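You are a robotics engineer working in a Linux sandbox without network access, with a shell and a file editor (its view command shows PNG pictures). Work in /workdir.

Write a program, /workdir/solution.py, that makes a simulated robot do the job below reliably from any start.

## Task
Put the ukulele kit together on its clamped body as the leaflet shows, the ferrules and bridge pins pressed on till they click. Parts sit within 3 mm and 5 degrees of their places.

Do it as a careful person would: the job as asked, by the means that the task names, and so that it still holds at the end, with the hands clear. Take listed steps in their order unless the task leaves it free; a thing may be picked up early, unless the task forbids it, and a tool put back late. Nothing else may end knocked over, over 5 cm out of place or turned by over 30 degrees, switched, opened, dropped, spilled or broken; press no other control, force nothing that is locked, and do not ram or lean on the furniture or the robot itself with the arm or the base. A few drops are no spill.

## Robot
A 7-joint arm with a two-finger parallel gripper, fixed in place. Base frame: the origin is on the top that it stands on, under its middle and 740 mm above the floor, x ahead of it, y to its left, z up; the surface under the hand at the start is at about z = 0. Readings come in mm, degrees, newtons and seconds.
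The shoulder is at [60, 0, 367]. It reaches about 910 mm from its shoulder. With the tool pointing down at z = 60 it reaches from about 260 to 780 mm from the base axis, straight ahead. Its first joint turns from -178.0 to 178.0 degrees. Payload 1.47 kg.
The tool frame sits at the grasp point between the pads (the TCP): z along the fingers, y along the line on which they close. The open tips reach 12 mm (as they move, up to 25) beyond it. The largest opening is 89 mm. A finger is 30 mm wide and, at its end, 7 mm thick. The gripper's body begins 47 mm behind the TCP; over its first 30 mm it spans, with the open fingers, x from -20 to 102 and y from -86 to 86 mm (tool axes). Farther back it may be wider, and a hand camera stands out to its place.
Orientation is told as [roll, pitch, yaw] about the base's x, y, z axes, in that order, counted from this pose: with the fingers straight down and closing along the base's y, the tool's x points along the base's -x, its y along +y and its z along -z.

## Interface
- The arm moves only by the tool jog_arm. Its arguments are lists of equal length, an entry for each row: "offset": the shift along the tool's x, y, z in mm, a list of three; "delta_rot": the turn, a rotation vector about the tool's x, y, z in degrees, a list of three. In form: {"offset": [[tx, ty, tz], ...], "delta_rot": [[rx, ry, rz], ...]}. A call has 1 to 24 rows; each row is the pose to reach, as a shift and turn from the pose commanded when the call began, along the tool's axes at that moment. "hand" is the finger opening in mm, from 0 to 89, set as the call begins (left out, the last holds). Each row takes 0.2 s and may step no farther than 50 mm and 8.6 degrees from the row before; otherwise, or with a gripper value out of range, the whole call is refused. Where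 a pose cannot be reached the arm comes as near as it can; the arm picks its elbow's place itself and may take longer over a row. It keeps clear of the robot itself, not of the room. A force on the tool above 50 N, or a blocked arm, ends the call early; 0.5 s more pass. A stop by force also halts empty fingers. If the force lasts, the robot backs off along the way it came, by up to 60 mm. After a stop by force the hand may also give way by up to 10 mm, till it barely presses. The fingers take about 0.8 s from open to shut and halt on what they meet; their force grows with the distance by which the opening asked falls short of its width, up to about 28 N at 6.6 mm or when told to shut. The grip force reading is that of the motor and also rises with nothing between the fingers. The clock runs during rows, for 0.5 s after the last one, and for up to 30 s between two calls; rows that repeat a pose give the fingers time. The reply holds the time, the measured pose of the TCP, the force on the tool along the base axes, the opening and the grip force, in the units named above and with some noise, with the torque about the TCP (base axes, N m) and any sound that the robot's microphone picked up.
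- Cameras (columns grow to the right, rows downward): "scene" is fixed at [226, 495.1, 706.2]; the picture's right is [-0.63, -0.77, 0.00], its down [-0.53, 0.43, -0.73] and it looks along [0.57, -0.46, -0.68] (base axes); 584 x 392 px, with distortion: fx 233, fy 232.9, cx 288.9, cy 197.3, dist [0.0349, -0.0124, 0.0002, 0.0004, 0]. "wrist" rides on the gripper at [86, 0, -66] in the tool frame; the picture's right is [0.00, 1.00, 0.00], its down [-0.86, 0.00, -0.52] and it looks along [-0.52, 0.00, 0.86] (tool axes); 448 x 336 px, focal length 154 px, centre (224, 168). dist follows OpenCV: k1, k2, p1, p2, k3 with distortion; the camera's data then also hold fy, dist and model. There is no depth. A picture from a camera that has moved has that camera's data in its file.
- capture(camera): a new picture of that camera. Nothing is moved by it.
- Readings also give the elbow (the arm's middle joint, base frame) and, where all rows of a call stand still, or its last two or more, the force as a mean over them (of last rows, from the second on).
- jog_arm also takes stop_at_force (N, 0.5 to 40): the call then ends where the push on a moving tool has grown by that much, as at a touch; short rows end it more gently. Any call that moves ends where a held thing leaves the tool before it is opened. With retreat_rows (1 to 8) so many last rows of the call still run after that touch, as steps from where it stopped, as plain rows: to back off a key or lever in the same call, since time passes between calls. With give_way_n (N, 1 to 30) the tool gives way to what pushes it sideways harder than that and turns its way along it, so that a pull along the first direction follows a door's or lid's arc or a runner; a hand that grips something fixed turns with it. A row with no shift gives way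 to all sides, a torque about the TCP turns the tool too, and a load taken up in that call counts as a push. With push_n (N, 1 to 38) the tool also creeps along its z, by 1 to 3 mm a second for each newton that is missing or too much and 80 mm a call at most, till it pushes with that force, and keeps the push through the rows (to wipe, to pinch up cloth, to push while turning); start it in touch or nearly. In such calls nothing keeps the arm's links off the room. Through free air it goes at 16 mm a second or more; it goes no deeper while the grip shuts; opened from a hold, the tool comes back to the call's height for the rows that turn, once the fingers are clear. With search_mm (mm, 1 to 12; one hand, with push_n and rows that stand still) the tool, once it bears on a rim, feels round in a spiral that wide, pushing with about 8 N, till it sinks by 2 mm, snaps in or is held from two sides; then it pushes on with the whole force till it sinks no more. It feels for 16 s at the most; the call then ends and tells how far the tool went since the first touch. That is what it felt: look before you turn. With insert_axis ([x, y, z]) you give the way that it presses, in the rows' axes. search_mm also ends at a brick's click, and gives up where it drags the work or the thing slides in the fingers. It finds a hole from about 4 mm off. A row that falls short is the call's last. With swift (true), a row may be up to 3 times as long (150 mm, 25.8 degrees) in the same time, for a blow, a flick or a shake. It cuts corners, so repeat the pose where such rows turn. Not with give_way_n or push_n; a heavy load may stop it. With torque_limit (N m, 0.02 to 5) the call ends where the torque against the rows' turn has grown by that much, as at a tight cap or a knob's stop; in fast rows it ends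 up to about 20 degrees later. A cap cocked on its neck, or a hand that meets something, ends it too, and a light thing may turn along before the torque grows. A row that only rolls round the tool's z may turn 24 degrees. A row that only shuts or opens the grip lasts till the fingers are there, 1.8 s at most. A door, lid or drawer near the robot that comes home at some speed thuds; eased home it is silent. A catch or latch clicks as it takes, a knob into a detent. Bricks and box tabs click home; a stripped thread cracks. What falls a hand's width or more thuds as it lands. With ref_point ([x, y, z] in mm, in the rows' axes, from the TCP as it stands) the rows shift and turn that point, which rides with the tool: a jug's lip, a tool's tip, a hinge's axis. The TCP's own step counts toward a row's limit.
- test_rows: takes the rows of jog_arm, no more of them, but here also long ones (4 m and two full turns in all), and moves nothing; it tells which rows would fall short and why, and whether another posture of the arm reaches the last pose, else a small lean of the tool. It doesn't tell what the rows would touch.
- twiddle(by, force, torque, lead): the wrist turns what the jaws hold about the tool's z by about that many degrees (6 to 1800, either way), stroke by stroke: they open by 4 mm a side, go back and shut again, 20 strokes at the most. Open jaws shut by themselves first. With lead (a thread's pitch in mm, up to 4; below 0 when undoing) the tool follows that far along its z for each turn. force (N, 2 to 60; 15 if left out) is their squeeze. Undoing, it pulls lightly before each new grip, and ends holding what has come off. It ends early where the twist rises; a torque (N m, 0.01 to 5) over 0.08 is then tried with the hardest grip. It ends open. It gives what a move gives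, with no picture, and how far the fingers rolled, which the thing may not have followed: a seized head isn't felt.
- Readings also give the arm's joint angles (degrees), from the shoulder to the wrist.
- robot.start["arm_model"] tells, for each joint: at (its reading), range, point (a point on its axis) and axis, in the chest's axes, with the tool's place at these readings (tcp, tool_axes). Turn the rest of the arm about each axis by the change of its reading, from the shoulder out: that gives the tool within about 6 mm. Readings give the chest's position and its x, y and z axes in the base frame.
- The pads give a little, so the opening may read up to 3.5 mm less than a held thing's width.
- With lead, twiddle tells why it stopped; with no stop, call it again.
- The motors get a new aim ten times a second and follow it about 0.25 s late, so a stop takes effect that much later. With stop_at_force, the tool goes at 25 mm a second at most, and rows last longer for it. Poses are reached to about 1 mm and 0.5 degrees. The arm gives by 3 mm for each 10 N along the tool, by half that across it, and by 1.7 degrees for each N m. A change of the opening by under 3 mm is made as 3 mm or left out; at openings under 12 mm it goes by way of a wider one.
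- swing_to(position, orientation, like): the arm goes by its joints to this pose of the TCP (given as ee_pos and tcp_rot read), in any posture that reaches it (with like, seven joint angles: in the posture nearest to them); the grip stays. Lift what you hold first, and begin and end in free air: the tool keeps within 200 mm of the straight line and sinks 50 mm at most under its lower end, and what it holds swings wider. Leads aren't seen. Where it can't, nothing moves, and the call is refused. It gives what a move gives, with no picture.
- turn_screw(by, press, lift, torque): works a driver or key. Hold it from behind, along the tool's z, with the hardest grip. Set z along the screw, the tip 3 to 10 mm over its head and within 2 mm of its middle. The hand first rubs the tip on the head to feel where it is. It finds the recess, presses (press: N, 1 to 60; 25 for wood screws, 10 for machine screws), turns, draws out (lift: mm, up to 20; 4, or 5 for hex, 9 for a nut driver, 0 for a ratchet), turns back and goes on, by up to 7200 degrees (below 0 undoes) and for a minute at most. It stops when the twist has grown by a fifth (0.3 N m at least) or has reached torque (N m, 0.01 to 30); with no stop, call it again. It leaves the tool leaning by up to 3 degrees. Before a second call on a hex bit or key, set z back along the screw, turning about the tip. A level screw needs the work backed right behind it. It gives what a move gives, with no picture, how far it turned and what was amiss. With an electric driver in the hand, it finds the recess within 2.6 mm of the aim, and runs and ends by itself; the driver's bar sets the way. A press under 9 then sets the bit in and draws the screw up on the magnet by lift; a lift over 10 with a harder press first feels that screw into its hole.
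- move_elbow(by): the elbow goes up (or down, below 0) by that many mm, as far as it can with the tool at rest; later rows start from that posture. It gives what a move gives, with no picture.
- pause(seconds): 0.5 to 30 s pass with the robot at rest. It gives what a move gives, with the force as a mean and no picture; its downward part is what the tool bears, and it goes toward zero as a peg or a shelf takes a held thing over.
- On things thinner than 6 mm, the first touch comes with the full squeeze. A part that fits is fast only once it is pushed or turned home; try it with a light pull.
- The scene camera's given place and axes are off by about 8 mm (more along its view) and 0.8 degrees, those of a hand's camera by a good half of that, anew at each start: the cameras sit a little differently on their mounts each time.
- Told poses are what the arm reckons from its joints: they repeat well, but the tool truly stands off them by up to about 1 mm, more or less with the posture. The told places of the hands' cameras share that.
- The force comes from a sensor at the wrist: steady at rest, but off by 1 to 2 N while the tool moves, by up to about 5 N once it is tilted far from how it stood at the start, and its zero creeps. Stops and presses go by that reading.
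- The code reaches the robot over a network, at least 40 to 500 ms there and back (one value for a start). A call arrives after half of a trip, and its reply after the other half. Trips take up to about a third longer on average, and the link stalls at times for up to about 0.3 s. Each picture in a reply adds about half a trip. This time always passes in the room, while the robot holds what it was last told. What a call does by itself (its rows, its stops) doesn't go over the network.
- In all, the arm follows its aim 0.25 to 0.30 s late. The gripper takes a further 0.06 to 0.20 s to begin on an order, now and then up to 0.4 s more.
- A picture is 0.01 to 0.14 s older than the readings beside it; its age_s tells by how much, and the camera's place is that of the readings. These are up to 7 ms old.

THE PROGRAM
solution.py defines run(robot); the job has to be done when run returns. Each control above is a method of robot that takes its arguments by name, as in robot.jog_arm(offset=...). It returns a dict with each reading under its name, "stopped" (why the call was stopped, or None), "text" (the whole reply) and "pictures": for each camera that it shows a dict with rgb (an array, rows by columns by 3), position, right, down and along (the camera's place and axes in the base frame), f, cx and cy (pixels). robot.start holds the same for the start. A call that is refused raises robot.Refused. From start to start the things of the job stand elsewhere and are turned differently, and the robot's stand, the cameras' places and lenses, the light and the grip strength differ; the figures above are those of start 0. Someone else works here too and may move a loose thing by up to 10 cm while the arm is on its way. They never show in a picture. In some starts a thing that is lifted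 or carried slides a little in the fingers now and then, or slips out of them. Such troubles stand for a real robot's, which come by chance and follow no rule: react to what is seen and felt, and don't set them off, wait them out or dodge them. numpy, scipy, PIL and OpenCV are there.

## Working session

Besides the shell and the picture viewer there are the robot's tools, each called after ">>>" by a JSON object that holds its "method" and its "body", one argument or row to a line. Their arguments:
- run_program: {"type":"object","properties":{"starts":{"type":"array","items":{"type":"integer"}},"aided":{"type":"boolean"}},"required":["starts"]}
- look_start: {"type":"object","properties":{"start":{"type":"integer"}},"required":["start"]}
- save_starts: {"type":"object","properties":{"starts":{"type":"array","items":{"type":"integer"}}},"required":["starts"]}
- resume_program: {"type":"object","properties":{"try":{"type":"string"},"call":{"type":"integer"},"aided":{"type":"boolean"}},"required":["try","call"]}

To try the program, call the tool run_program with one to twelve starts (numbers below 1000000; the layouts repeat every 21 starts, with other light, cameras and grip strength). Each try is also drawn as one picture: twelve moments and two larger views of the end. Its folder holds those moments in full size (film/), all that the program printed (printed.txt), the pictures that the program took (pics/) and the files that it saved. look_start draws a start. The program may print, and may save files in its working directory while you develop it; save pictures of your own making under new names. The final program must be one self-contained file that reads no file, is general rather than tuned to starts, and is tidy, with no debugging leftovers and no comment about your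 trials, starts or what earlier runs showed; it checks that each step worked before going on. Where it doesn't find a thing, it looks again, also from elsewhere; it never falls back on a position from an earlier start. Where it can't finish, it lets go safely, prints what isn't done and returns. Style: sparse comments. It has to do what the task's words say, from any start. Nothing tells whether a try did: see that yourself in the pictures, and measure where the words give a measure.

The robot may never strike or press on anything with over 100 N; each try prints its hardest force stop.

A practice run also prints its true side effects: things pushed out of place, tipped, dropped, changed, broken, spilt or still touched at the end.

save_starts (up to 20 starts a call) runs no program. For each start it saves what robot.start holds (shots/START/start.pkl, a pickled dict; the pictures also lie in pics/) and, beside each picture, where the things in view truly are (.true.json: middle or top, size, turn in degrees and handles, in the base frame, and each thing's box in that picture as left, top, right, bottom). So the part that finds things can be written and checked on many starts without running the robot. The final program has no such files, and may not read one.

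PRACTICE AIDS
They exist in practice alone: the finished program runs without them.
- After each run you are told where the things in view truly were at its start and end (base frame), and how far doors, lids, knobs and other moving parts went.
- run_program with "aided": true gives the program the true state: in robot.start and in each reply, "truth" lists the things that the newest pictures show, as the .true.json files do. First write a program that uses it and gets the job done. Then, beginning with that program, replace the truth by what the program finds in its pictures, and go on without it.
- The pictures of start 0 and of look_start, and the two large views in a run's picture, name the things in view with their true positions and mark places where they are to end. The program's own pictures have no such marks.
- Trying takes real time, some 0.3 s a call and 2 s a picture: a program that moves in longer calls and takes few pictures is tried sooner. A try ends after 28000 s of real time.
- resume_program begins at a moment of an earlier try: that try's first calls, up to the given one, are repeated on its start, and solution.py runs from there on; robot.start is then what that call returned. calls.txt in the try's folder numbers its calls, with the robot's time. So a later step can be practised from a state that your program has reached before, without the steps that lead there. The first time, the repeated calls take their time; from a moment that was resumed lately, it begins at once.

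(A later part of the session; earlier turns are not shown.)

```bash
cd /workdir; cat src/p3_vision.py src/p4_arm.py
```

```text
# ---------------------------------------------------------------- seeing

def camera_pose(picture):
    pose = at(*picture["position"])
    u, _, vt = np.linalg.svd(np.array([picture["right"], picture["down"], picture["along"]]).T)
    pose[:3, :3] = u @ vt
    return pose


class View:
    """A picture with its camera's pose and the things that are known to block its sight."""

    def __init__(self, picture, correction=np.eye(4)):
        self.rgb = picture["rgb"].astype(np.float32)
        self.light = (self.rgb / 255) ** 2.2
        self.focal = picture["f"]
        self.centre = np.array([picture["cx"], picture["cy"]]) - 0.5
        self.distortion = picture.get("dist", (0, 0))
        self.size = np.array(self.rgb.shape[1::-1])
        self.told = camera_pose(picture)
        self.pose = self.told @ correction
        self.tool, self.hand, self.blockers = None, [], []

    def pixels(self, local):
        flat = local[..., :2] / np.maximum(local[..., 2:], 1)
        r2 = np.minimum((flat ** 2).sum(-1, keepdims=True), 4)
        return flat * (1 + self.distortion[0] * r2 + self.distortion[1] * r2 ** 2) * self.focal + self.centre

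    def sees(self, points, margin=3):
        local = apply(inv(self.pose), points)
        uv = self.pixels(local)
        seen = (local[:, 2] > 15) & (uv >= margin).all(1) & (uv <= self.size - 1 - margin).all(1)
        seen[seen] = ~hidden_by(self.blockers, self.pose[:3, 3], points[seen])
        return seen

    def sample(self, image, points):
        uv = self.pixels(apply(inv(self.pose), points)).astype(np.float32)
        grid = uv.reshape(-1, uv.shape[-2], 2)
        out = cv2.remap(image, grid[..., 0], grid[..., 1], cv2.INTER_LINEAR, borderMode=cv2.BORDER_REPLICATE)
        return out.reshape(*uv.shape[:-1], -1)

    def colours(self):
        """Warmth, redness and brightness, all relative to the table top."""
        log = np.log(cv2.GaussianBlur(self.rgb, (0, 0), 0.6) + 4)
        hues = np.dstack([log[..., 0] - log[..., 2], log[..., 0] - log[..., 1], log.mean(2)])
        lit = hues[hues[..., 2] > 3.6]
        table = lit[lit[:, 0] < np.percentile(lit[:, 0], 3) + 0.15]
        return hues - np.median(table, axis=0).astype(np.float32)

    def match(self, group, pose, reach):
        """Finds the picture's edge beside each visible sample; errors are in pixels, outwards."""
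        camera = inv(pose) @ self.pose
        point, along = group["point"], group["along"]
        sight = unit(camera[:3, 3] - point)
        face, wall = (sight * group["face"]).sum(1) > 0, (sight * group["wall"]).sum(1) > 0
        flank = unit(np.cross(along, sight)) * group["radius"][:, None]
        is_round = group["radius"] != 0
        outward = np.where(is_round[:, None], flank, np.where(face[:, None], group["wall"], group["face"]))
        point = point + flank
        use = (is_round | np.where(group["rim"], face, face != wall)) & self.sees(apply(pose, point), 5)
        point, along, outward, beyond = point[use], along[use], outward[use], group["beyond"][use]
        if not use.any():
            return None

        to_camera = inv(camera)
        local = apply(to_camera, point)
        uv = self.pixels(local)
        tangent = unit(self.pixels(apply(to_camera, point + 0.1 * along)) - uv)
        normal = tangent[:, ::-1] * (-1, 1)
        normal *= np.sign(((self.pixels(apply(to_camera, point + 0.1 * outward)) - uv) * normal).sum(1))[:, None]

        steps = np.arange(-reach - 2, reach + 2.01, 0.25)
        profile = 0
        for aside in (-0.7, 0, 0.7):
            grid = ((uv + aside * tangent)[:, None] + normal[:, None] * steps[:, None]).astype(np.float32)
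            profile = profile + cv2.remap(self.light, grid[..., 0], grid[..., 1], cv2.INTER_CUBIC,
                                          borderMode=cv2.BORDER_REPLICATE) / 3
        fall = -4 * gaussian_filter1d(255 * np.maximum(profile, 0) ** (1 / 2.2), 2.4, axis=1, order=1)
        strength = np.linalg.norm(fall, axis=2)
        peak = np.zeros(strength.shape, bool)
        peak[:, 1:-1] = (strength[:, 1:-1] >= strength[:, 2:]) & (strength[:, 1:-1] > strength[:, :-2])
        merit = strength * peak * (fall.sum(2) * beyond[:, None] >= 0) * (np.abs(steps) <= reach + 0.25)
        rows = np.arange(len(uv))
        best = (merit * np.exp(-0.85 * (steps / reach) ** 2)).argmax(1)

        # Blur mixes light, not grey levels, so the edge is placed in linear light.
        slope = np.linalg.norm(gaussian_filter1d(profile, 2.4, axis=1, order=1), axis=2)
        near = np.abs(np.arange(len(steps)) - best[:, None]) <= 3
        top = np.clip((slope * near).argmax(1), 1, len(steps) - 2)
        a, b, c = (slope[rows, top + k] for k in (-1, 0, 1))
        error = steps[top] + 0.25 * np.clip(0.5 * (a - c) / np.minimum(a - 2 * b + c, -1e-9), -1, 1)

        pull = np.c_[normal, -(normal * local[:, :2]).sum(1) / local[:, 2]] * self.focal / local[:, 2:]
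        contrast = merit[rows, best]
        return Match(error, contrast ** 2 / (contrast ** 2 + 30), np.sign(fall[rows, best].sum(1)),
                     point, pull @ camera[:3, :3].T, -np.c_[pull, np.radians(np.cross(local, pull))])

    def support(self, group, pose, tolerance=0.8):
        """The number of visible samples, and how many of them lie on an edge."""
        found = self.match(group, pose, 2)
        if found is None:
            return 0, 0
        return len(found.error), int(((np.abs(found.error) < tolerance) & (found.weight > 0.35)).sum())


Match = namedtuple("Match", "error weight sign point pull camera_pull")
Fit = namedtuple("Fit", "pose share count doubt correction")

ON_TABLE, ASKEW = (8, 8, 1.0, 0.1, 0.1, 5), (8, 8, 8, 5, 5, 5)
FINE, WIDE = (3, 2, 1.5, 1.5), (8, 6, 4, 3, 2, 1.5, 1.5)


def refine(group, views, guess, spread=ON_TABLE, reaches=FINE, pivot=(0, 0, 0), calibrate=False):
    """Fits an edge model to the views. spread is the guess's uncertainty along and about its own axes.

    The arm's reckoning drifts as it moves, so the result holds where the last view was taken.
    With calibrate, the camera's offset on its mount is fitted too.
    """
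    apart = [50 if calibrate else gap(view.told, views[-1].told)[0] for view in views]
    slack = np.outer(np.clip(apart, 0.1, 200), (0.005,) * 3 + (0.001,) * 3)
    mount = (5,) * 3 + (0.5,) * 3 if calibrate else (1e-3,) * 6
    prior = np.r_[spread, 0.15, mount, slack.ravel()] ** -2.0
    state, normal = np.zeros(len(prior)), np.diag(prior)
    pivot = np.array(pivot, float)
    poses = [view.pose for view in views]

    def posed():
        for k, view in enumerate(views):
            view.pose = poses[k] @ twist(state[7:13] + state[13 + 6 * k:19 + 6 * k])
        return guess @ at(*pivot) @ twist(state) @ at(*-pivot)

    for reach in reaches:
        pose, rows, errors, weights = posed(), [], [], []
        for k, view in enumerate(views):
            found = view.match(group, pose, reach)
            if found is not None:
                row = np.zeros((len(found.error), len(prior)))
                row[:, :7] = np.c_[found.pull, np.radians(np.cross(found.point - pivot, found.pull)), found.sign]
                row[:, 7:13] = row[:, 13 + 6 * k:19 + 6 * k] = found.camera_pull
                rows.append(row)
                errors.append(found.error - found.sign * state[6])
                weights.append(found.weight / 0.4 ** 2)
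        if not rows:
            break
        rows, errors, weights = np.concatenate(rows), np.concatenate(errors), np.concatenate(weights)
        step = np.zeros(len(prior))
        for scale in reach / np.array([1, 2, 3, 4, 5]):
            weighted = rows.T * (weights / (1 + ((errors - rows @ step) / scale) ** 2))
            normal = weighted @ rows + np.diag(prior)
            step = np.linalg.solve(normal, weighted @ errors - prior * state)
        state += step
    pose = posed()
    count, good = np.sum([view.support(group, pose) for view in views], axis=0)
    for view, original in zip(views, poses):
        view.pose = original
    return Fit(pose, good / max(count, 1), count, np.sqrt(np.diag(np.linalg.inv(normal)))[:6], twist(state[7:13]))


def support(group, views, pose, tolerance=0.8):
    count, good = np.sum([view.support(group, pose, tolerance) for view in views], axis=0)
    return good / max(count, 1)


def measure(part, views, guess, reaches=FINE, pivot=(0, 0, 0)):
    """Fits a part that most likely lies level, but may lie askew."""
    fit = refine(part.edges, views, level_about(guess, pivot), ON_TABLE, reaches, pivot)
    if fit.share < 0.85 and length_of(part) > 30:
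        other = refine(part.edges, views, guess, ASKEW, reaches[:2] + reaches, pivot)
        if other.share > fit.share + 0.06:
            return other
    return fit._replace(pose=level_about(fit.pose, pivot))


def tone_map(colours, tone):
    warm, red, bright = np.moveaxis(colours, -1, 0)
    thing, mahogany = ramp(warm, 0.1, 0.35), ramp(red, 0.5, 0.68)
    if tone == "mahogany":
        return mahogany
    if tone == "rosewood":
        return ramp(warm, 0.2, 0.42) * ramp(warm, 0.95, 0.75) * (0.5 + 0.5 * ramp(bright, 0.1, -0.3))
    if tone == "spruce":
        return 0.5 * ramp(warm - red, 0.1, 0.45) * (1 - mahogany) + 0.5 * ramp(bright, -0.6, 0.4)
    if tone == "maple":
        return thing * (1 - mahogany) * (0.5 + 0.5 * ramp(bright, -0.6, -0.1))
    if tone == "beech":
        return 0.5 * thing + 0.5 * ramp(warm, 0.6, 0.9) * (1 - mahogany)
    if tone == "brass":
        return ramp(warm - red, 0.6, 0.9)
    return ramp(warm, 0.08, 0.2) * ramp(warm, 0.7, 0.55) * ramp(bright, -0.3, 0.1)


def top_view(views, tone, frame, half, cell):
    """The tone on the frame's plane, from whichever view sees each cell best; NaN where none does."""
    u, v = (np.arange(-h, h + 1e-6, cell) for h in half)
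    ground = apply(frame, np.stack(np.meshgrid(u, v, [0.0]), -1)[:, :, 0])
    out, best = np.full(ground.shape[:2], np.nan, np.float32), np.full(ground.shape[:2], np.inf)
    for view in views:
        distance = np.linalg.norm(ground - view.pose[:3, 3], axis=2)
        better = view.sees(ground.reshape(-1, 3), 1).reshape(best.shape) & (distance < best)
        out[better] = view.sample(tone_map(view.colours(), tone), ground)[..., 0][better]
        best[better] = distance[better]
    return out


def candidates(part, views, frame, half, cell=2.0, count=4, margin=10.0):
    """Level poses on the frame's plane where the part's footprint stands out, best first."""
    tone = top_view(views, part.tone, frame, half, cell)
    known = ~np.isnan(tone)
    tone = np.where(known, tone, 0.3).astype(np.float32)
    outline = np.array(part.outline, float)
    middle = (outline.min(0) + outline.max(0)) / 2
    radii = np.linalg.norm(outline - middle, axis=1)
    size = int((radii.max() + margin) / cell) + 2
    is_round = len(outline) > 8 and np.ptp(radii) < 1
    score, angle = np.full(tone.shape, -1.0, np.float32), np.zeros(tone.shape)
    for yaw in np.arange(0, 360, 360 if is_round else np.clip(np.degrees(2.5 * cell / radii.max()), 3, 15)):
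        inside = np.zeros((2 * size + 1,) * 2, np.uint8)
        corners = (outline - middle) @ at(yaw=yaw)[:2, :2].T / cell + size
        cv2.fillPoly(inside, [np.round(corners * 16).astype(np.int32)], 1, shift=4)
        around = (cv2.distanceTransform(1 - inside, cv2.DIST_L2, 3) * cell <= margin) & (inside == 0)
        core = (cv2.distanceTransform(inside, cv2.DIST_L2, 3) * cell <= 2.5 * margin) & (inside == 1)
        response = cv2.filter2D(tone, -1, (core / core.sum() - around / around.sum()).astype(np.float32),
                                borderType=cv2.BORDER_REPLICATE)
        angle[response > score] = yaw
        score = np.maximum(score, response)
    found = []
    for _ in range(count):
        row, column = np.unravel_index(score.argmax(), score.shape)
        pose = frame @ at(column * cell - half[0], row * cell - half[1], 0, angle[row, column]) @ at(*-middle)
        found.append((float(score[row, column]), pose))
        cv2.circle(score, (int(column), int(row)), int(min(radii.max(), 40) / cell) + 1, -1.0, -1)
    return found


def specks(tone, views, frame, half, cell=2.0):
    """How much a small thing of that tone stands out on the frame's plane, in all views that see the place."""
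    scores = []
    for view in views:
        picture = top_view([view], tone, frame, half, cell)
        seen = (~np.isnan(picture)).astype(np.float32)
        core, around = (cv2.GaussianBlur(np.nan_to_num(picture), (0, 0), size / cell)
                        / (cv2.GaussianBlur(seen, (0, 0), size / cell) + 1e-6) for size in (2, 10))
        scores.append(np.where(seen > 0, core - around, np.inf))
    score = np.min(scores, axis=0) * np.where(np.isfinite(scores).sum(0) > 1, 1, 0.6)
    return np.where(np.isfinite(score), score, 0)


def carving_angle(view, pose):
    """How far the rosette's twelve petals are turned from the pose's x axis."""
    radii, angles = np.arange(8, 19.5, 0.5), np.radians(np.arange(0, 360, 2.0))
    points = radii[:, None, None] * np.c_[np.cos(angles), np.sin(angles), 0 * angles]
    grey = view.sample(view.rgb.mean(2), apply(pose, points))[..., 0]
    wave = np.cos(2 * np.pi * (radii - 10.7) / 7.5) @ grey @ np.exp(12j * angles)
    return np.degrees(np.angle(wave)) / 12

# ---------------------------------------------------------------- moving

SHOULDER = np.array([60.0, 0.0, 367.0])
OWN_BOXES = [box((-140, 137), (-130, 221), (80, 100)), box((-100, 100), (-100, 100), (0, 80)),
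             box((10, 110), (-50, 50), (100, 430)), box((-135, -65), (135, 205), (100, 1200))]
WRIST_BOXES = [box((40, 112), (-25, 25), (-100, -50)), box((-42, 42), (-42, 42), (-280, -150))]


def cloud(boxes, step=14.0):
    """Points on the boxes' surfaces."""
    out = []
    for b in boxes:
        axes = [np.linspace(-1, 1, int(min(2 * h / step, 12)) + 2) for h in b.half]
        grid = np.stack(np.meshgrid(*axes), -1).reshape(-1, 3)
        out.append(apply(b.pose, grid[np.abs(grid).max(1) == 1] * b.half))
    return np.concatenate(out)


def hand_cloud(opening):
    palm, *fingers = hand_boxes(opening)
    return np.r_[cloud(fingers, 9), cloud([palm] + WRIST_BOXES, 30)]


def polar(pose, near=180.0):
    """Bearing, radius, height, yaw counted from the bearing, and lean of a tool pose."""
    dx, dy, _ = pose[:3, 3] - SHOULDER
    bearing, yaw = np.degrees(np.arctan2(dy, dx)), yaw_of(pose @ DOWN)
    lean = rotvec_of(at(yaw=-yaw) @ pose @ DOWN)
    return np.array([bearing, np.hypot(dx, dy), pose[2, 3], near + wrap(yaw - bearing - near), *lean[:2]])


def unpolar(p):
    return at(*SHOULDER[:2], 0, p[0]) @ at(p[1], 0, p[2], p[3]) @ turn([p[4], p[5], 0]) @ DOWN


def strain(pose):
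    """0 for a comfortable tool pose, more towards the limits of the elbow-up arm, infinite beyond them."""
    x, y, z = pose[:3, 3] - 247 * pose[:3, 2] - SHOULDER
    radius = math.hypot(x, y)
    stretch = math.hypot(radius - 76, z)
    if stretch > 644 or radius < 168 or stretch < 140:
        return np.inf
    upper = math.atan2(z, radius - 76) + math.acos(min((298 ** 2 + stretch ** 2 - 351 ** 2) / (596 * stretch), 1))
    forearm = math.atan2(z - 298 * math.sin(upper), radius - 76 - 298 * math.cos(upper)) - math.radians(12.7)
    # Seen along the tool, the elbow should lie towards the base, or else the wrist flips over.
    reach = 342 * math.cos(forearm) + 76
    bend = np.array([x * reach / radius, y * reach / radius, 342 * math.sin(forearm)]) @ pose[:3, :2]
    across = unit(np.array([-y, x, 0]) @ pose[:3, :2])
    outward = across[::-1] * (-1, 1)
    inward = bend @ outward
    roll = bend + max(40 - inward, 0) * outward
    last_joint = abs(math.degrees(math.atan2(roll[1], roll[0])))
    loads = [(stretch - 615) / 29, (205 - radius) / 37, (85 - inward) / 130, (last_joint - 135) / 33]
    return np.inf if max(loads) > 1 else 3 * sum(max(load, 0) for load in loads)


def clearance(boxes, points, pose):
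    world = apply(pose, points)
    middle = (world.min(0) + world.max(0)) / 2
    reach = np.linalg.norm(world - middle, axis=1).max() + 40
    near = [b for b in boxes if box_distance([b], middle[None])[0] < reach]
    return min(world[:, 2].min(), box_distance(near, world).min())


def straight(a, b, step=40.0):
    change = inv(a) @ b
    shift, rotvec = change[:3, 3], rotvec_of(change)
    count = int(max(np.linalg.norm(shift) / step, np.linalg.norm(rotvec) / 8)) + 1
    return [a @ twist(np.r_[shift, rotvec] * k / count) for k in range(1, count + 1)]


def arcs(corners):
    """Rows along straight lines in polar space, which keep the last joint within its range."""
    rows = []
    for a, b in zip(corners, corners[1:]):
        d = b - a
        length = np.linalg.norm([np.radians(d[0]) * max(a[1], b[1]), d[1], d[2]])
        angle = max(abs(d[0] + d[3]) + np.hypot(d[4], d[5]), abs(d[0]))
        if length > 0.05 or angle > 0.05:
            count = int(max(length / 42, angle / 8)) + 1
            rows += [unpolar(a + d * k / count) for k in range(1, count + 1)]
    return rows


class Arm:
    def __init__(self, robot):
        self.robot = robot
        self.reading = robot.start
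        self.aim = self.pose
        self.correction = np.eye(4)
        self.mounts = [inv(self.pose) @ camera_pose(robot.start["pictures"]["wrist"])]
        self.clicks = 0
        self.grasp = None

    @property
    def pose(self):
        pose = at(*self.reading["ee_pos"])
        pose[:3, :3] = Rotation.from_euler("xyz", self.reading["tcp_rot"], degrees=True).as_matrix()
        return pose @ DOWN

    @property
    def width(self):
        return self.reading["width"]

    @property
    def force(self):
        return np.array(self.reading["contact_force"])

    @property
    def told_mount(self):
        first = self.mounts[0]
        changes = [np.r_[m[:3, 3], rotvec_of(m)] for m in (inv(first) @ m for m in self.mounts)]
        return first @ twist(np.median(changes, axis=0))

    @property
    def mount(self):
        return self.told_mount @ self.correction

    def listen(self, reading):
        sounds = [line for line in reading.get("text", "").splitlines() if line.startswith("heard")]
        self.clicks += any("snap" in line or "click" in line for line in sounds)
        if sounds or reading.get("stopped") and "as was asked" not in reading["stopped"]: note("  !!", reading.get("time_s"), sounds, (reading.get("stopped") or "")[:70], reading.get("width"), reading.get("ee_pos"))  #DEV
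        return reading

    def take(self, reading):
        self.reading = self.listen(reading)
        if reading["stopped"]:
            self.aim = self.pose
        if self.grasp and self.width < 0.6 * self.grasp:
            self.grasp = None
            raise Dropped("it slipped out of the fingers")

    def arrived(self):
        distance, angle = gap(self.aim, self.pose)
        return distance < 3 and angle < 1.5

    def rows_for(self, poses):
        steps = [inv(self.aim) @ pose for pose in poses]
        return {"offset": [s[:3, 3].round(3).tolist() for s in steps],
                "delta_rot": [rotvec_of(s).round(4).tolist() for s in steps]}

    def send(self, poses, **options):
        try:
            reading = self.robot.jog_arm(**self.rows_for(poses), **options)
        except self.robot.Refused as refusal:
            raise Trouble(f"a move was refused: {refusal}")
        self.aim = poses[-1]
        self.take(reading)

    def jog(self, poses, **options):
        """Runs through the poses; False if the arm was stopped or fell short."""
        while poses:
            count = 20 if any(gap(self.aim, p)[1] > 160 for p in poses[:24]) else 24
            self.send(poses[:count], **options)
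            poses = poses[count:]
            if self.reading["stopped"]:
                return False
            if not self.arrived():
                self.wait()
            if not self.arrived():
                note("  !! short", gap(self.aim, self.pose), self.reading["joint angles"], self.force)  #DEV
                # Out of reach the robot forgets its aim; held back by something, it keeps it.
                if np.linalg.norm(self.force) < 7:
                    self.aim = self.pose
                return False
        return True

    def line(self, goal, step=40.0, **options):
        return self.jog(straight(self.aim, goal, step), **options)

    def shift(self, offset, step=40.0, **options):
        return self.line(at(*offset) @ self.aim, step, **options)

    def nudge(self, goal, step, **options):
        """Moves so that the measured pose, rather than the commanded one, comes to the goal."""
        return self.line(goal @ inv(self.pose) @ self.aim, step, **options)

    def touch(self, depth, force=3.0):
        """Goes down until the hand meets something; False if it does not."""
        self.shift((0, 0, -depth), 0.8, stop_at_force=force)
        return bool(self.reading["stopped"])

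    def push(self, force, free):
        """Presses straight down with that force, or until a click, and lets off again.

        The arm yields outwards under load, so the aim leads inwards and follows what side force remains.
        """
        start, clicks, trim = self.pose, self.clicks, np.zeros(3)
        inward = unit((SHOULDER - start[:3, 3]) * (1, 1, 0))
        first, sunk = self.aim, 0.0
        for _ in range(45):
            felt, travel = self.force - free, start[2, 3] - self.pose[2, 3]
            if felt[2] > force or self.clicks > clicks or travel > 12 or self.reading["stopped"] and sunk:
                break
            sunk += np.clip(0.3 * (force + 1 - felt[2]), 0.6, 1.2 if felt[2] < 14 else 2)
            trim += np.clip(0.2 * felt * (1, 1, 0), -0.6, 0.6)
            lead = 0.53 * max(sunk - travel - 0.5, 0) * (felt[2] > 1.5)
            self.send([at(*(trim + lead * inward - sunk * Z)) @ first] * 3)
            note("    push", sunk, start[2, 3] - self.pose[2, 3], (self.pose - start)[:2, 3], self.force - free, self.width)  #DEV
        self.line(at(z=0.3) @ self.pose, 3)

    def wait(self, seconds=0.5):
        self.take(self.robot.pause(seconds=seconds))

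    def fingers(self, opening):
        self.jog([self.aim] * 3, hand=float(opening))
        for _ in range(5):
            before = self.width
            self.wait()
            if abs(self.width - before) < 0.15:
                break

    def here(self):
        return polar(self.aim, 180 - self.reading["joint angles"][6] / 2)

    def can_follow(self, corners):
        poses = []
        for a, b in zip(corners, corners[1:]):
            count = int(max(abs(b[0] - a[0]) / 30, abs(b[0] + b[3] - a[0] - a[3]) / 60)) + 1
            poses += [unpolar(a + (b - a) * k / count) for k in range(1, count + 1)]
        try:
            return "every row is in reach" in self.listen(self.robot.test_rows(**self.rows_for(poses[:24])))["text"]
        except self.robot.Refused:
            return True

    def route(self, goal, boxes, points):
        """The lowest clear way to the goal, as polar corners."""
        a, b = self.here(), polar(goal)
        ends = [clearance(boxes, points, pose) for pose in (self.aim, goal)]
        lowest = min((points @ pose[2, :3]).min() for pose in (self.aim, goal))
        far = np.linalg.norm(self.aim[:2, 3] - goal[:2, 3]) > 110
        base = max(a[2], b[2], 100 - lowest if far else 0)
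        best = None
        for rise, middle in itertools.product((0, 25, 60, 110, 170), (None, 330)):
            high = [np.r_[p[:2], base + rise, p[3:]] for p in (a, b)]
            if middle:
                high.insert(1, np.r_[(a[0] + b[0]) / 2, middle, base + rise, (a[3] + b[3]) / 2, 0, 0])
            corners = [a, *high, b]
            room = min([clearance(boxes, points, pose) for pose in arcs(corners)] + ends)
            if room >= min(15, min(ends) - 0.5):
                return corners
            if best is None or room > best[0]:
                best = room, corners
        if best[0] < min(2, min(ends) - 5):
            raise Unreachable("there is no clear way")
        return best[1]

    def travel(self, goal, boxes, points):
        for _ in range(6):
            rows = arcs(self.route(goal, boxes, points))
            start = polar(self.aim)[0]
            near = [*itertools.takewhile(lambda row: abs(polar(row)[0] - start) < 75, rows)]
            whole = len(near) == len(rows)
            arrived = self.jog(near + [goal] * 3 * whole)
            if self.reading["stopped"]:
                raise Trouble("the hand met something on its way")
            if abs(self.reading["joint angles"][2]) > 35:
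                self.straighten(boxes, points)
            elif not arrived:
                break
            if whole and gap(self.pose, goal)[0] < 3:
                return
        raise Unreachable("the arm could not get there")

    def straighten(self, boxes, points):
        """Swings the elbow upright again, which drifts aside as the arm goes round."""
        start = self.aim
        rise = next((z for z in (0, 20, 40, 70, 100) if clearance(boxes, points, at(z=z - 25) @ start) > 10), 100)
        self.shift((0, 0, rise))
        joints, (bearing, _, _, roll, _, _) = self.reading["joint angles"], self.here()
        like = [bearing, joints[1] * np.cos(np.radians(joints[2])), 0, joints[3], 0, joints[5], 180 - roll]
        try:
            self.take(self.robot.swing_to(position=self.reading["ee_pos"], orientation=self.reading["tcp_rot"],
                                          like=[float(angle) for angle in like]))
        except self.robot.Refused:
            self.take(self.robot.move_elbow(by=400))
        note("  straighten", rise, np.round(joints), np.round(self.reading["joint angles"]))  #DEV
        self.aim = self.pose
        self.jog(straight(self.aim, start) + [start] * 2)

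    def settle(self, goal, point=(0, 0, 0), within=0.25, hop=8.0):
        """Lands on the goal from above. The joints stick, so each correction needs a run-up."""
        aim = goal
        for _ in range(6):
            if not self.jog(straight(self.aim, at(z=hop) @ aim) + straight(at(z=hop) @ aim, aim, 4) + [aim] * 2):
                return False
            miss = apply(goal, point) - apply(self.pose, point)
            spin = wrap(yaw_of(goal @ DOWN) - yaw_of(self.pose @ DOWN))
            if np.hypot(*miss[:2]) <= within and abs(miss[2]) < 0.7 and abs(spin) < 0.35:
                break
            centre = apply(aim, point)
            aim = at(*(centre + 0.8 * miss), spin * (abs(spin) > 0.25)) @ at(*-centre) @ aim
        return True

    def look(self):
        view = View(self.listen(self.robot.capture(camera="wrist"))["pictures"]["wrist"], self.correction)
        self.mounts.append(inv(self.pose) @ view.told)
        view.tool = view.told @ inv(self.told_mount)
        view.hand = view.blockers = moved(view.tool, hand_boxes(self.width, 0.8))
        return view
```

```bash
cd /workdir; cat src/p5_job.py
```

```text
# ---------------------------------------------------------------- the bench

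# Behind the jig stand the leaflet, leaning back, a mug and the wall.
BACKDROP = [box((-440, 200), (0, 200), (-20, 300), at(0, 175, -66) @ turn(X * -27)),
            box((370, 520), (280, 430), (-66, 34)), box((-1000, 1000), (430, 600), (-66, 1200))]
SURVEY_SPOTS = [(270, 40), (-120, -50), (-400, -30), (80, -170), (-280, -210), (-560, -90), (420, -120), (0, 130)]
# The table, the jig, the holder, the ukulele's head and its soundboard.
LEVELS = (0, 9, 13, 58.7, 65.7)


class Bench:
    """Knows where things are, and looks for them."""

    def __init__(self, robot):
        self.robot = robot
        self.arm = Arm(robot)
        self.where = {}
        self.stock = {}
        self.last_seen = {}
        self.fixtures = OWN_BOXES
        self.load = []

    @property
    def body(self):
        return self.pose_of("body")

    def thing(self, name):
        """The part as it lies, and its pose."""
        if name in self.stock:
            part, slot = self.stock[name]
            return part, self.pose_of(HOLDER.name) @ slot
        return self.where[name]

    def pose_of(self, name):
        return self.thing(name)[1]

    def forget(self, name, place):
        self.where.pop(name, None)
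        self.stock.pop(name, None)
        self.last_seen[name] = place

    def solids(self, without=None):
        names = [*self.where, *(self.stock if HOLDER.name in self.where else ())]
        things = [self.thing(name) for name in names if name != without]
        return [b for part, pose in things for b in moved(pose, part.boxes)]

    def obstacles(self, without=None):
        return self.solids(without) + self.fixtures

    def points(self):
        hand = hand_cloud(self.arm.width)
        return np.r_[hand, cloud(self.load)] if self.load else hand

    def travel(self, goal):
        self.arm.travel(goal, self.obstacles(), self.points())

    def screened(self, views, name):
        """The views, told what may hide the named thing."""
        for view in views:
            load = [Box(view.tool @ b.pose, b.half + 2) for b in self.load] if view.hand else []
            view.blockers = view.hand + load + self.solids(name) + OWN_BOXES
        return views

    def visit(self, options, room=10.0):
        """Goes to the cheapest of the (cost, tool pose) options that is clear and within reach."""
        here, boxes, points = self.arm.here(), self.obstacles(), self.points()
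        ranked = sorted(((cost + strain(pose) + abs(polar(pose)[3] - here[3]) / 200, k)
                         for k, (cost, pose) in enumerate(options)))
        clear = (options[k][1] for cost, k in ranked if cost < np.inf and clearance(boxes, points, options[k][1]) > room)
        for pose in itertools.islice(clear, 12):
            try:
                if self.arm.can_follow(self.arm.route(pose, boxes, points)):
                    self.travel(pose)
                    return True
            except Unreachable:
                continue
        return False

    def overlook(self, target, distance, earlier=(), pitch=12):
        """A picture of the target from about that far, and from another side than the earlier ones."""
        options, mount = [], self.arm.mount
        screens = OWN_BOXES + (moved(self.body, BODY.boxes) if "body" in self.where else [])
        around = target + 6 * Z + np.pad(disc(distance / 8, 6), ((0, 0), (0, 1)))
        for yaw, lean in itertools.product(range(0, 360, 20), (25, 12, 0, -15, -30)):
            tool = at(yaw=yaw) @ turn(Y * lean) @ DOWN
            tool[:3, 3] = target - apply(tool @ mount, distance * unit(np.array([0, -0.25, 1])))
            eye = apply(tool, mount[:3, 3])
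            alike = sum(np.exp(-np.sum((eye - view.pose[:3, 3]) ** 2) / (0.6 * distance) ** 2) for view in earlier)
            options.append((abs(lean - pitch) / 15 + 6 * hidden_by(screens, eye, around).mean() + 4 * alike, tool))
        return [self.arm.look()] if self.visit(options, min(25, distance / 12)) else []

    def look_round(self, target, distance, count):
        views = []
        for _ in range(count):
            views += self.overlook(target, distance, views)
        return views

    def find_body(self):
        views = [View(self.robot.start["pictures"]["scene"])]
        for spot in ((330, 0), (300, -350), (300, 350), None):
            for _, pose in candidates(BODY, views, at(350, 0, BODY.lies_at), (500, 850), cell=3, count=3, margin=12):
                fit = refine(BODY.edges, views, pose, (10, 10, 5, 0.5, 0.5, 5))
                if fit.share > 0.7 and fit.count > 100:
                    self.note_body(at(*fit.pose[:2, 3], BODY.lies_at, yaw_of(fit.pose)))
                    return
            if spot:
                views = (self.overlook(np.array([*spot, 0.0]), 480)
                         or [View(self.robot.capture(camera="scene")["pictures"]["scene"])])
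        raise Trouble("the ukulele's body was not found")

    def note_body(self, pose):
        self.where["body"] = BODY, pose
        self.fixtures = OWN_BOXES + moved(pose, JIG + BACKDROP)

    def calibrate(self):
        """Measures how the hand camera sits on its mount, from views of the body all round."""
        middle = polar(self.body @ at(40, 0, 125) @ DOWN)
        middle[1] = np.clip(middle[1], 250, 620)
        rolls = [(50, 0), (115, 25), (180, 0), (180, -25), (245, 25), (310, 0)]
        views = []
        for roll, pitch in rolls[::1 if self.arm.here()[3] < 180 else -1]:
            options = [(k, at(z=rise) @ unpolar([*middle[:3], roll + aside, 0, pitch * share]))
                       for k, (share, rise, aside) in enumerate(itertools.product((1, 0.5), (0, 40), (0, -20, 20)))]
            if self.visit(options, 15):
                views.append(self.arm.look())
        if len(views) < 3:
            raise Trouble("the body could not be seen from enough sides")
        rough = self.body
        for view in self.screened(views, "body"):
            _, guess = candidates(BODY, [view], self.body, (200, 140), count=1)[0]
            fit = refine(BODY.edges, [view], guess, (8, 8, 5, 0.5, 0.5, 3), WIDE)
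            if fit.share > 0.7:
                rough = at(*fit.pose[:2, 3], BODY.lies_at, yaw_of(fit.pose))
                break
        fit = refine(BODY.edges, views, rough, (8, 8, 0.6, 0.15, 0.15, 3), (12, 10) + WIDE, calibrate=True)
        if fit.share < 0.7:
            raise Trouble("the hand camera could not be calibrated")
        self.note_body(levelled(fit.pose))
        self.arm.correction = fit.correction
        note("calibrated", fit.share, delta(np.eye(4), fit.correction), fit.pose[:3, 3], yaw_of(fit.pose))  #DEV

    def spot(self, part, views, centre, half, heights=()):
        """Looks for a large part in the given region of the views, and notes where it is."""
        middle, best = middle_of(part), (0, None)
        for height in (part.lies_at, *heights):
            frame = at(*centre[:2], height, yaw_of(self.body))
            for score, pose in candidates(part, self.screened(views, part.name), frame, half):
                seeing = [v for v in views if v.sees(apply(pose, part.edges["point"])).mean() > 0.4]
                seeing = sorted(seeing, key=lambda v: -np.linalg.norm(v.pose[:3, 3] - pose[:3, 3]))
                if score < 0.25 or not seeing:
                    continue
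                for flip, slide in itertools.product((0, 180), (0, -4, 4) if part is FRETBOARD else (0,)):
                    guess = pose @ at(*middle, flip) @ at(*(slide * X - middle))
                    fit = measure(part, seeing if heights else seeing[-1:], guess, (5, 4) + FINE, middle)
                    if fit.share > 0.6 and score + fit.share > best[0]:
                        spin = carving_angle(seeing[-1], fit.pose) if part is ROSETTE else 0
                        best = score + fit.share, fit.pose @ at(yaw=spin), fit.share
            if best[0] and best[2] > 0.8:
                break
        if best[0]:
            self.where[part.name] = part, best[1]
        note("spot", part.name, best[0] and (round(best[0], 2), round(best[2], 2), best[1][:3, 3], round(yaw_of(best[1])), round(tilt_of(best[1]))))  #DEV
        return best[0] > 0

    def survey(self, parts):
        """Looks over the table, from more places while something is missing."""
        views = []
        for count, (x, y) in enumerate(SURVEY_SPOTS):
            views += self.overlook(apply(self.body, (x, y, -65)), 360)
            if count >= 2:
                parts = [p for p in parts if not self.spot(p, views, apply(self.body, (-80, 0, 0)), (640, 400))]
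                if not parts:
                    break

    def find_large(self, part):
        """Looks for the part where it was last, and then all over."""
        heights = [level + depth_of(part) for level in (0, 13, 65.7)]
        for attempt in range(2):
            if part.name in self.where:
                self.last_seen[part.name] = apply(self.pose_of(part.name), middle_of(part))
            if part.name in self.last_seen:
                centre, distance = self.last_seen[part.name], 230 + length_of(part) / 5
                views = self.overlook(centre, distance)
                if views and self.spot(part, views, centre, (140, 140)) and tilt_of(self.pose_of(part.name)) < 1:
                    return
                for further in (0, 90):
                    views += self.overlook(centre, distance + further, views)
                    keep("large" + part.name, views, centre=centre)  #DEV
                    if views and self.spot(part, views, centre, (140 + further,) * 2, heights):
                        return
            if attempt == 0:
                self.survey([part])
        raise Trouble(f"the {part.name} was not found")

    def sightings(self, name, tone, views, centre, half):
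        """Free places where something small of that tone lies, the clearest and nearest first."""
        boxes, found = self.obstacles(name), []
        for level in LEVELS:
            score = specks(tone, self.screened(views, name), at(*centre[:2], level + 4), (half, half))
            rows, columns = np.nonzero((score > 0.1) & (score == cv2.dilate(score, np.ones((7, 7)))))
            places = np.c_[centre[0] - half + 2 * columns, centre[1] - half + 2 * rows, level + 4 + 0 * rows]
            borne = box_distance(boxes, places - 5 * Z) < 1 if level else True
            possible = borne & (box_distance(boxes, places) > 1.5)
            merit = score[rows, columns] - np.linalg.norm(places[:, :2] - centre[:2], axis=1) / 2000
            found += zip(merit[possible], places[possible])
        return [place for _, place in sorted(found, key=lambda f: -f[0])]

    def make_out(self, name, part, views, place):
        """Tries each way that the small part can lie there, and notes the best that fits."""
        best = 0.62, None
        lies = [(part, 0), (FALLEN[part.name], 30)] + [(UPSIDE_DOWN, 0)] * (part is FERRULE)
        for lie, step in lies[part is PIN:]:
            middle = middle_of(lie)
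            for yaw in range(0, lie.symmetry, 20):
                guess = at(*place[:2], place[2] - 4 + depth_of(lie), yaw) @ at(*-middle)
                fit = refine(lie.edges, views, guess, (3, 3, 0.7, 0.1, 0.1, 10), (4,) + FINE, middle)
                merit = support(lie.edges, views, fit.pose, 0.5) / 2 + fit.share / 2
                if merit > best[0] and fit.count > 25:
                    best = merit, (lie, levelled(fit.pose))
        note("make out", place, best[0], best[1] and (best[1][0] is part, best[1][0] is UPSIDE_DOWN, best[1][1][:3, 3], round(yaw_of(best[1][1])))); keep("small" + name, views, place=place, boxes=[tuple(b) for b in self.obstacles(name)])  #DEV
        if best[1]:
            self.where[name] = best[1]
        return best[1] is not None

    def find_small(self, name, part):
        """Looks for a stray small part near where it was last, and then all over."""
        if name in self.where:
            self.forget(name, apply(self.pose_of(name), middle_of(self.thing(name)[0])))
        last, tried = self.last_seen[name] * (1, 1, 0), []
        spots = sorted((apply(self.body, (x, y, -65)) for x, y in SURVEY_SPOTS), key=lambda s: np.linalg.norm(s - last))
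        for centre, distance in [(last, 220), (last, 300)] + [(spot, 300) for spot in spots]:
            views = self.look_round(centre, distance, 2)
            places = self.sightings(name, part.tone, views, centre, 0.8 * distance) if views else []
            note("sightings", centre, np.array(places[:4]).round().tolist()); keep("wide" + name, views, centre=centre, boxes=[tuple(b) for b in self.obstacles(name)])  #DEV
            for place in places[:3]:
                if any(np.linalg.norm(place - other) < 12 for other in tried):
                    continue
                tried.append(place)
                close = self.look_round(place, 150, 3)
                for near in self.sightings(name, part.tone, close, place, 24)[:2] if close else ():
                    if self.make_out(name, part, close, near):
                        return
        raise Trouble(f"the {name} was not found")
```

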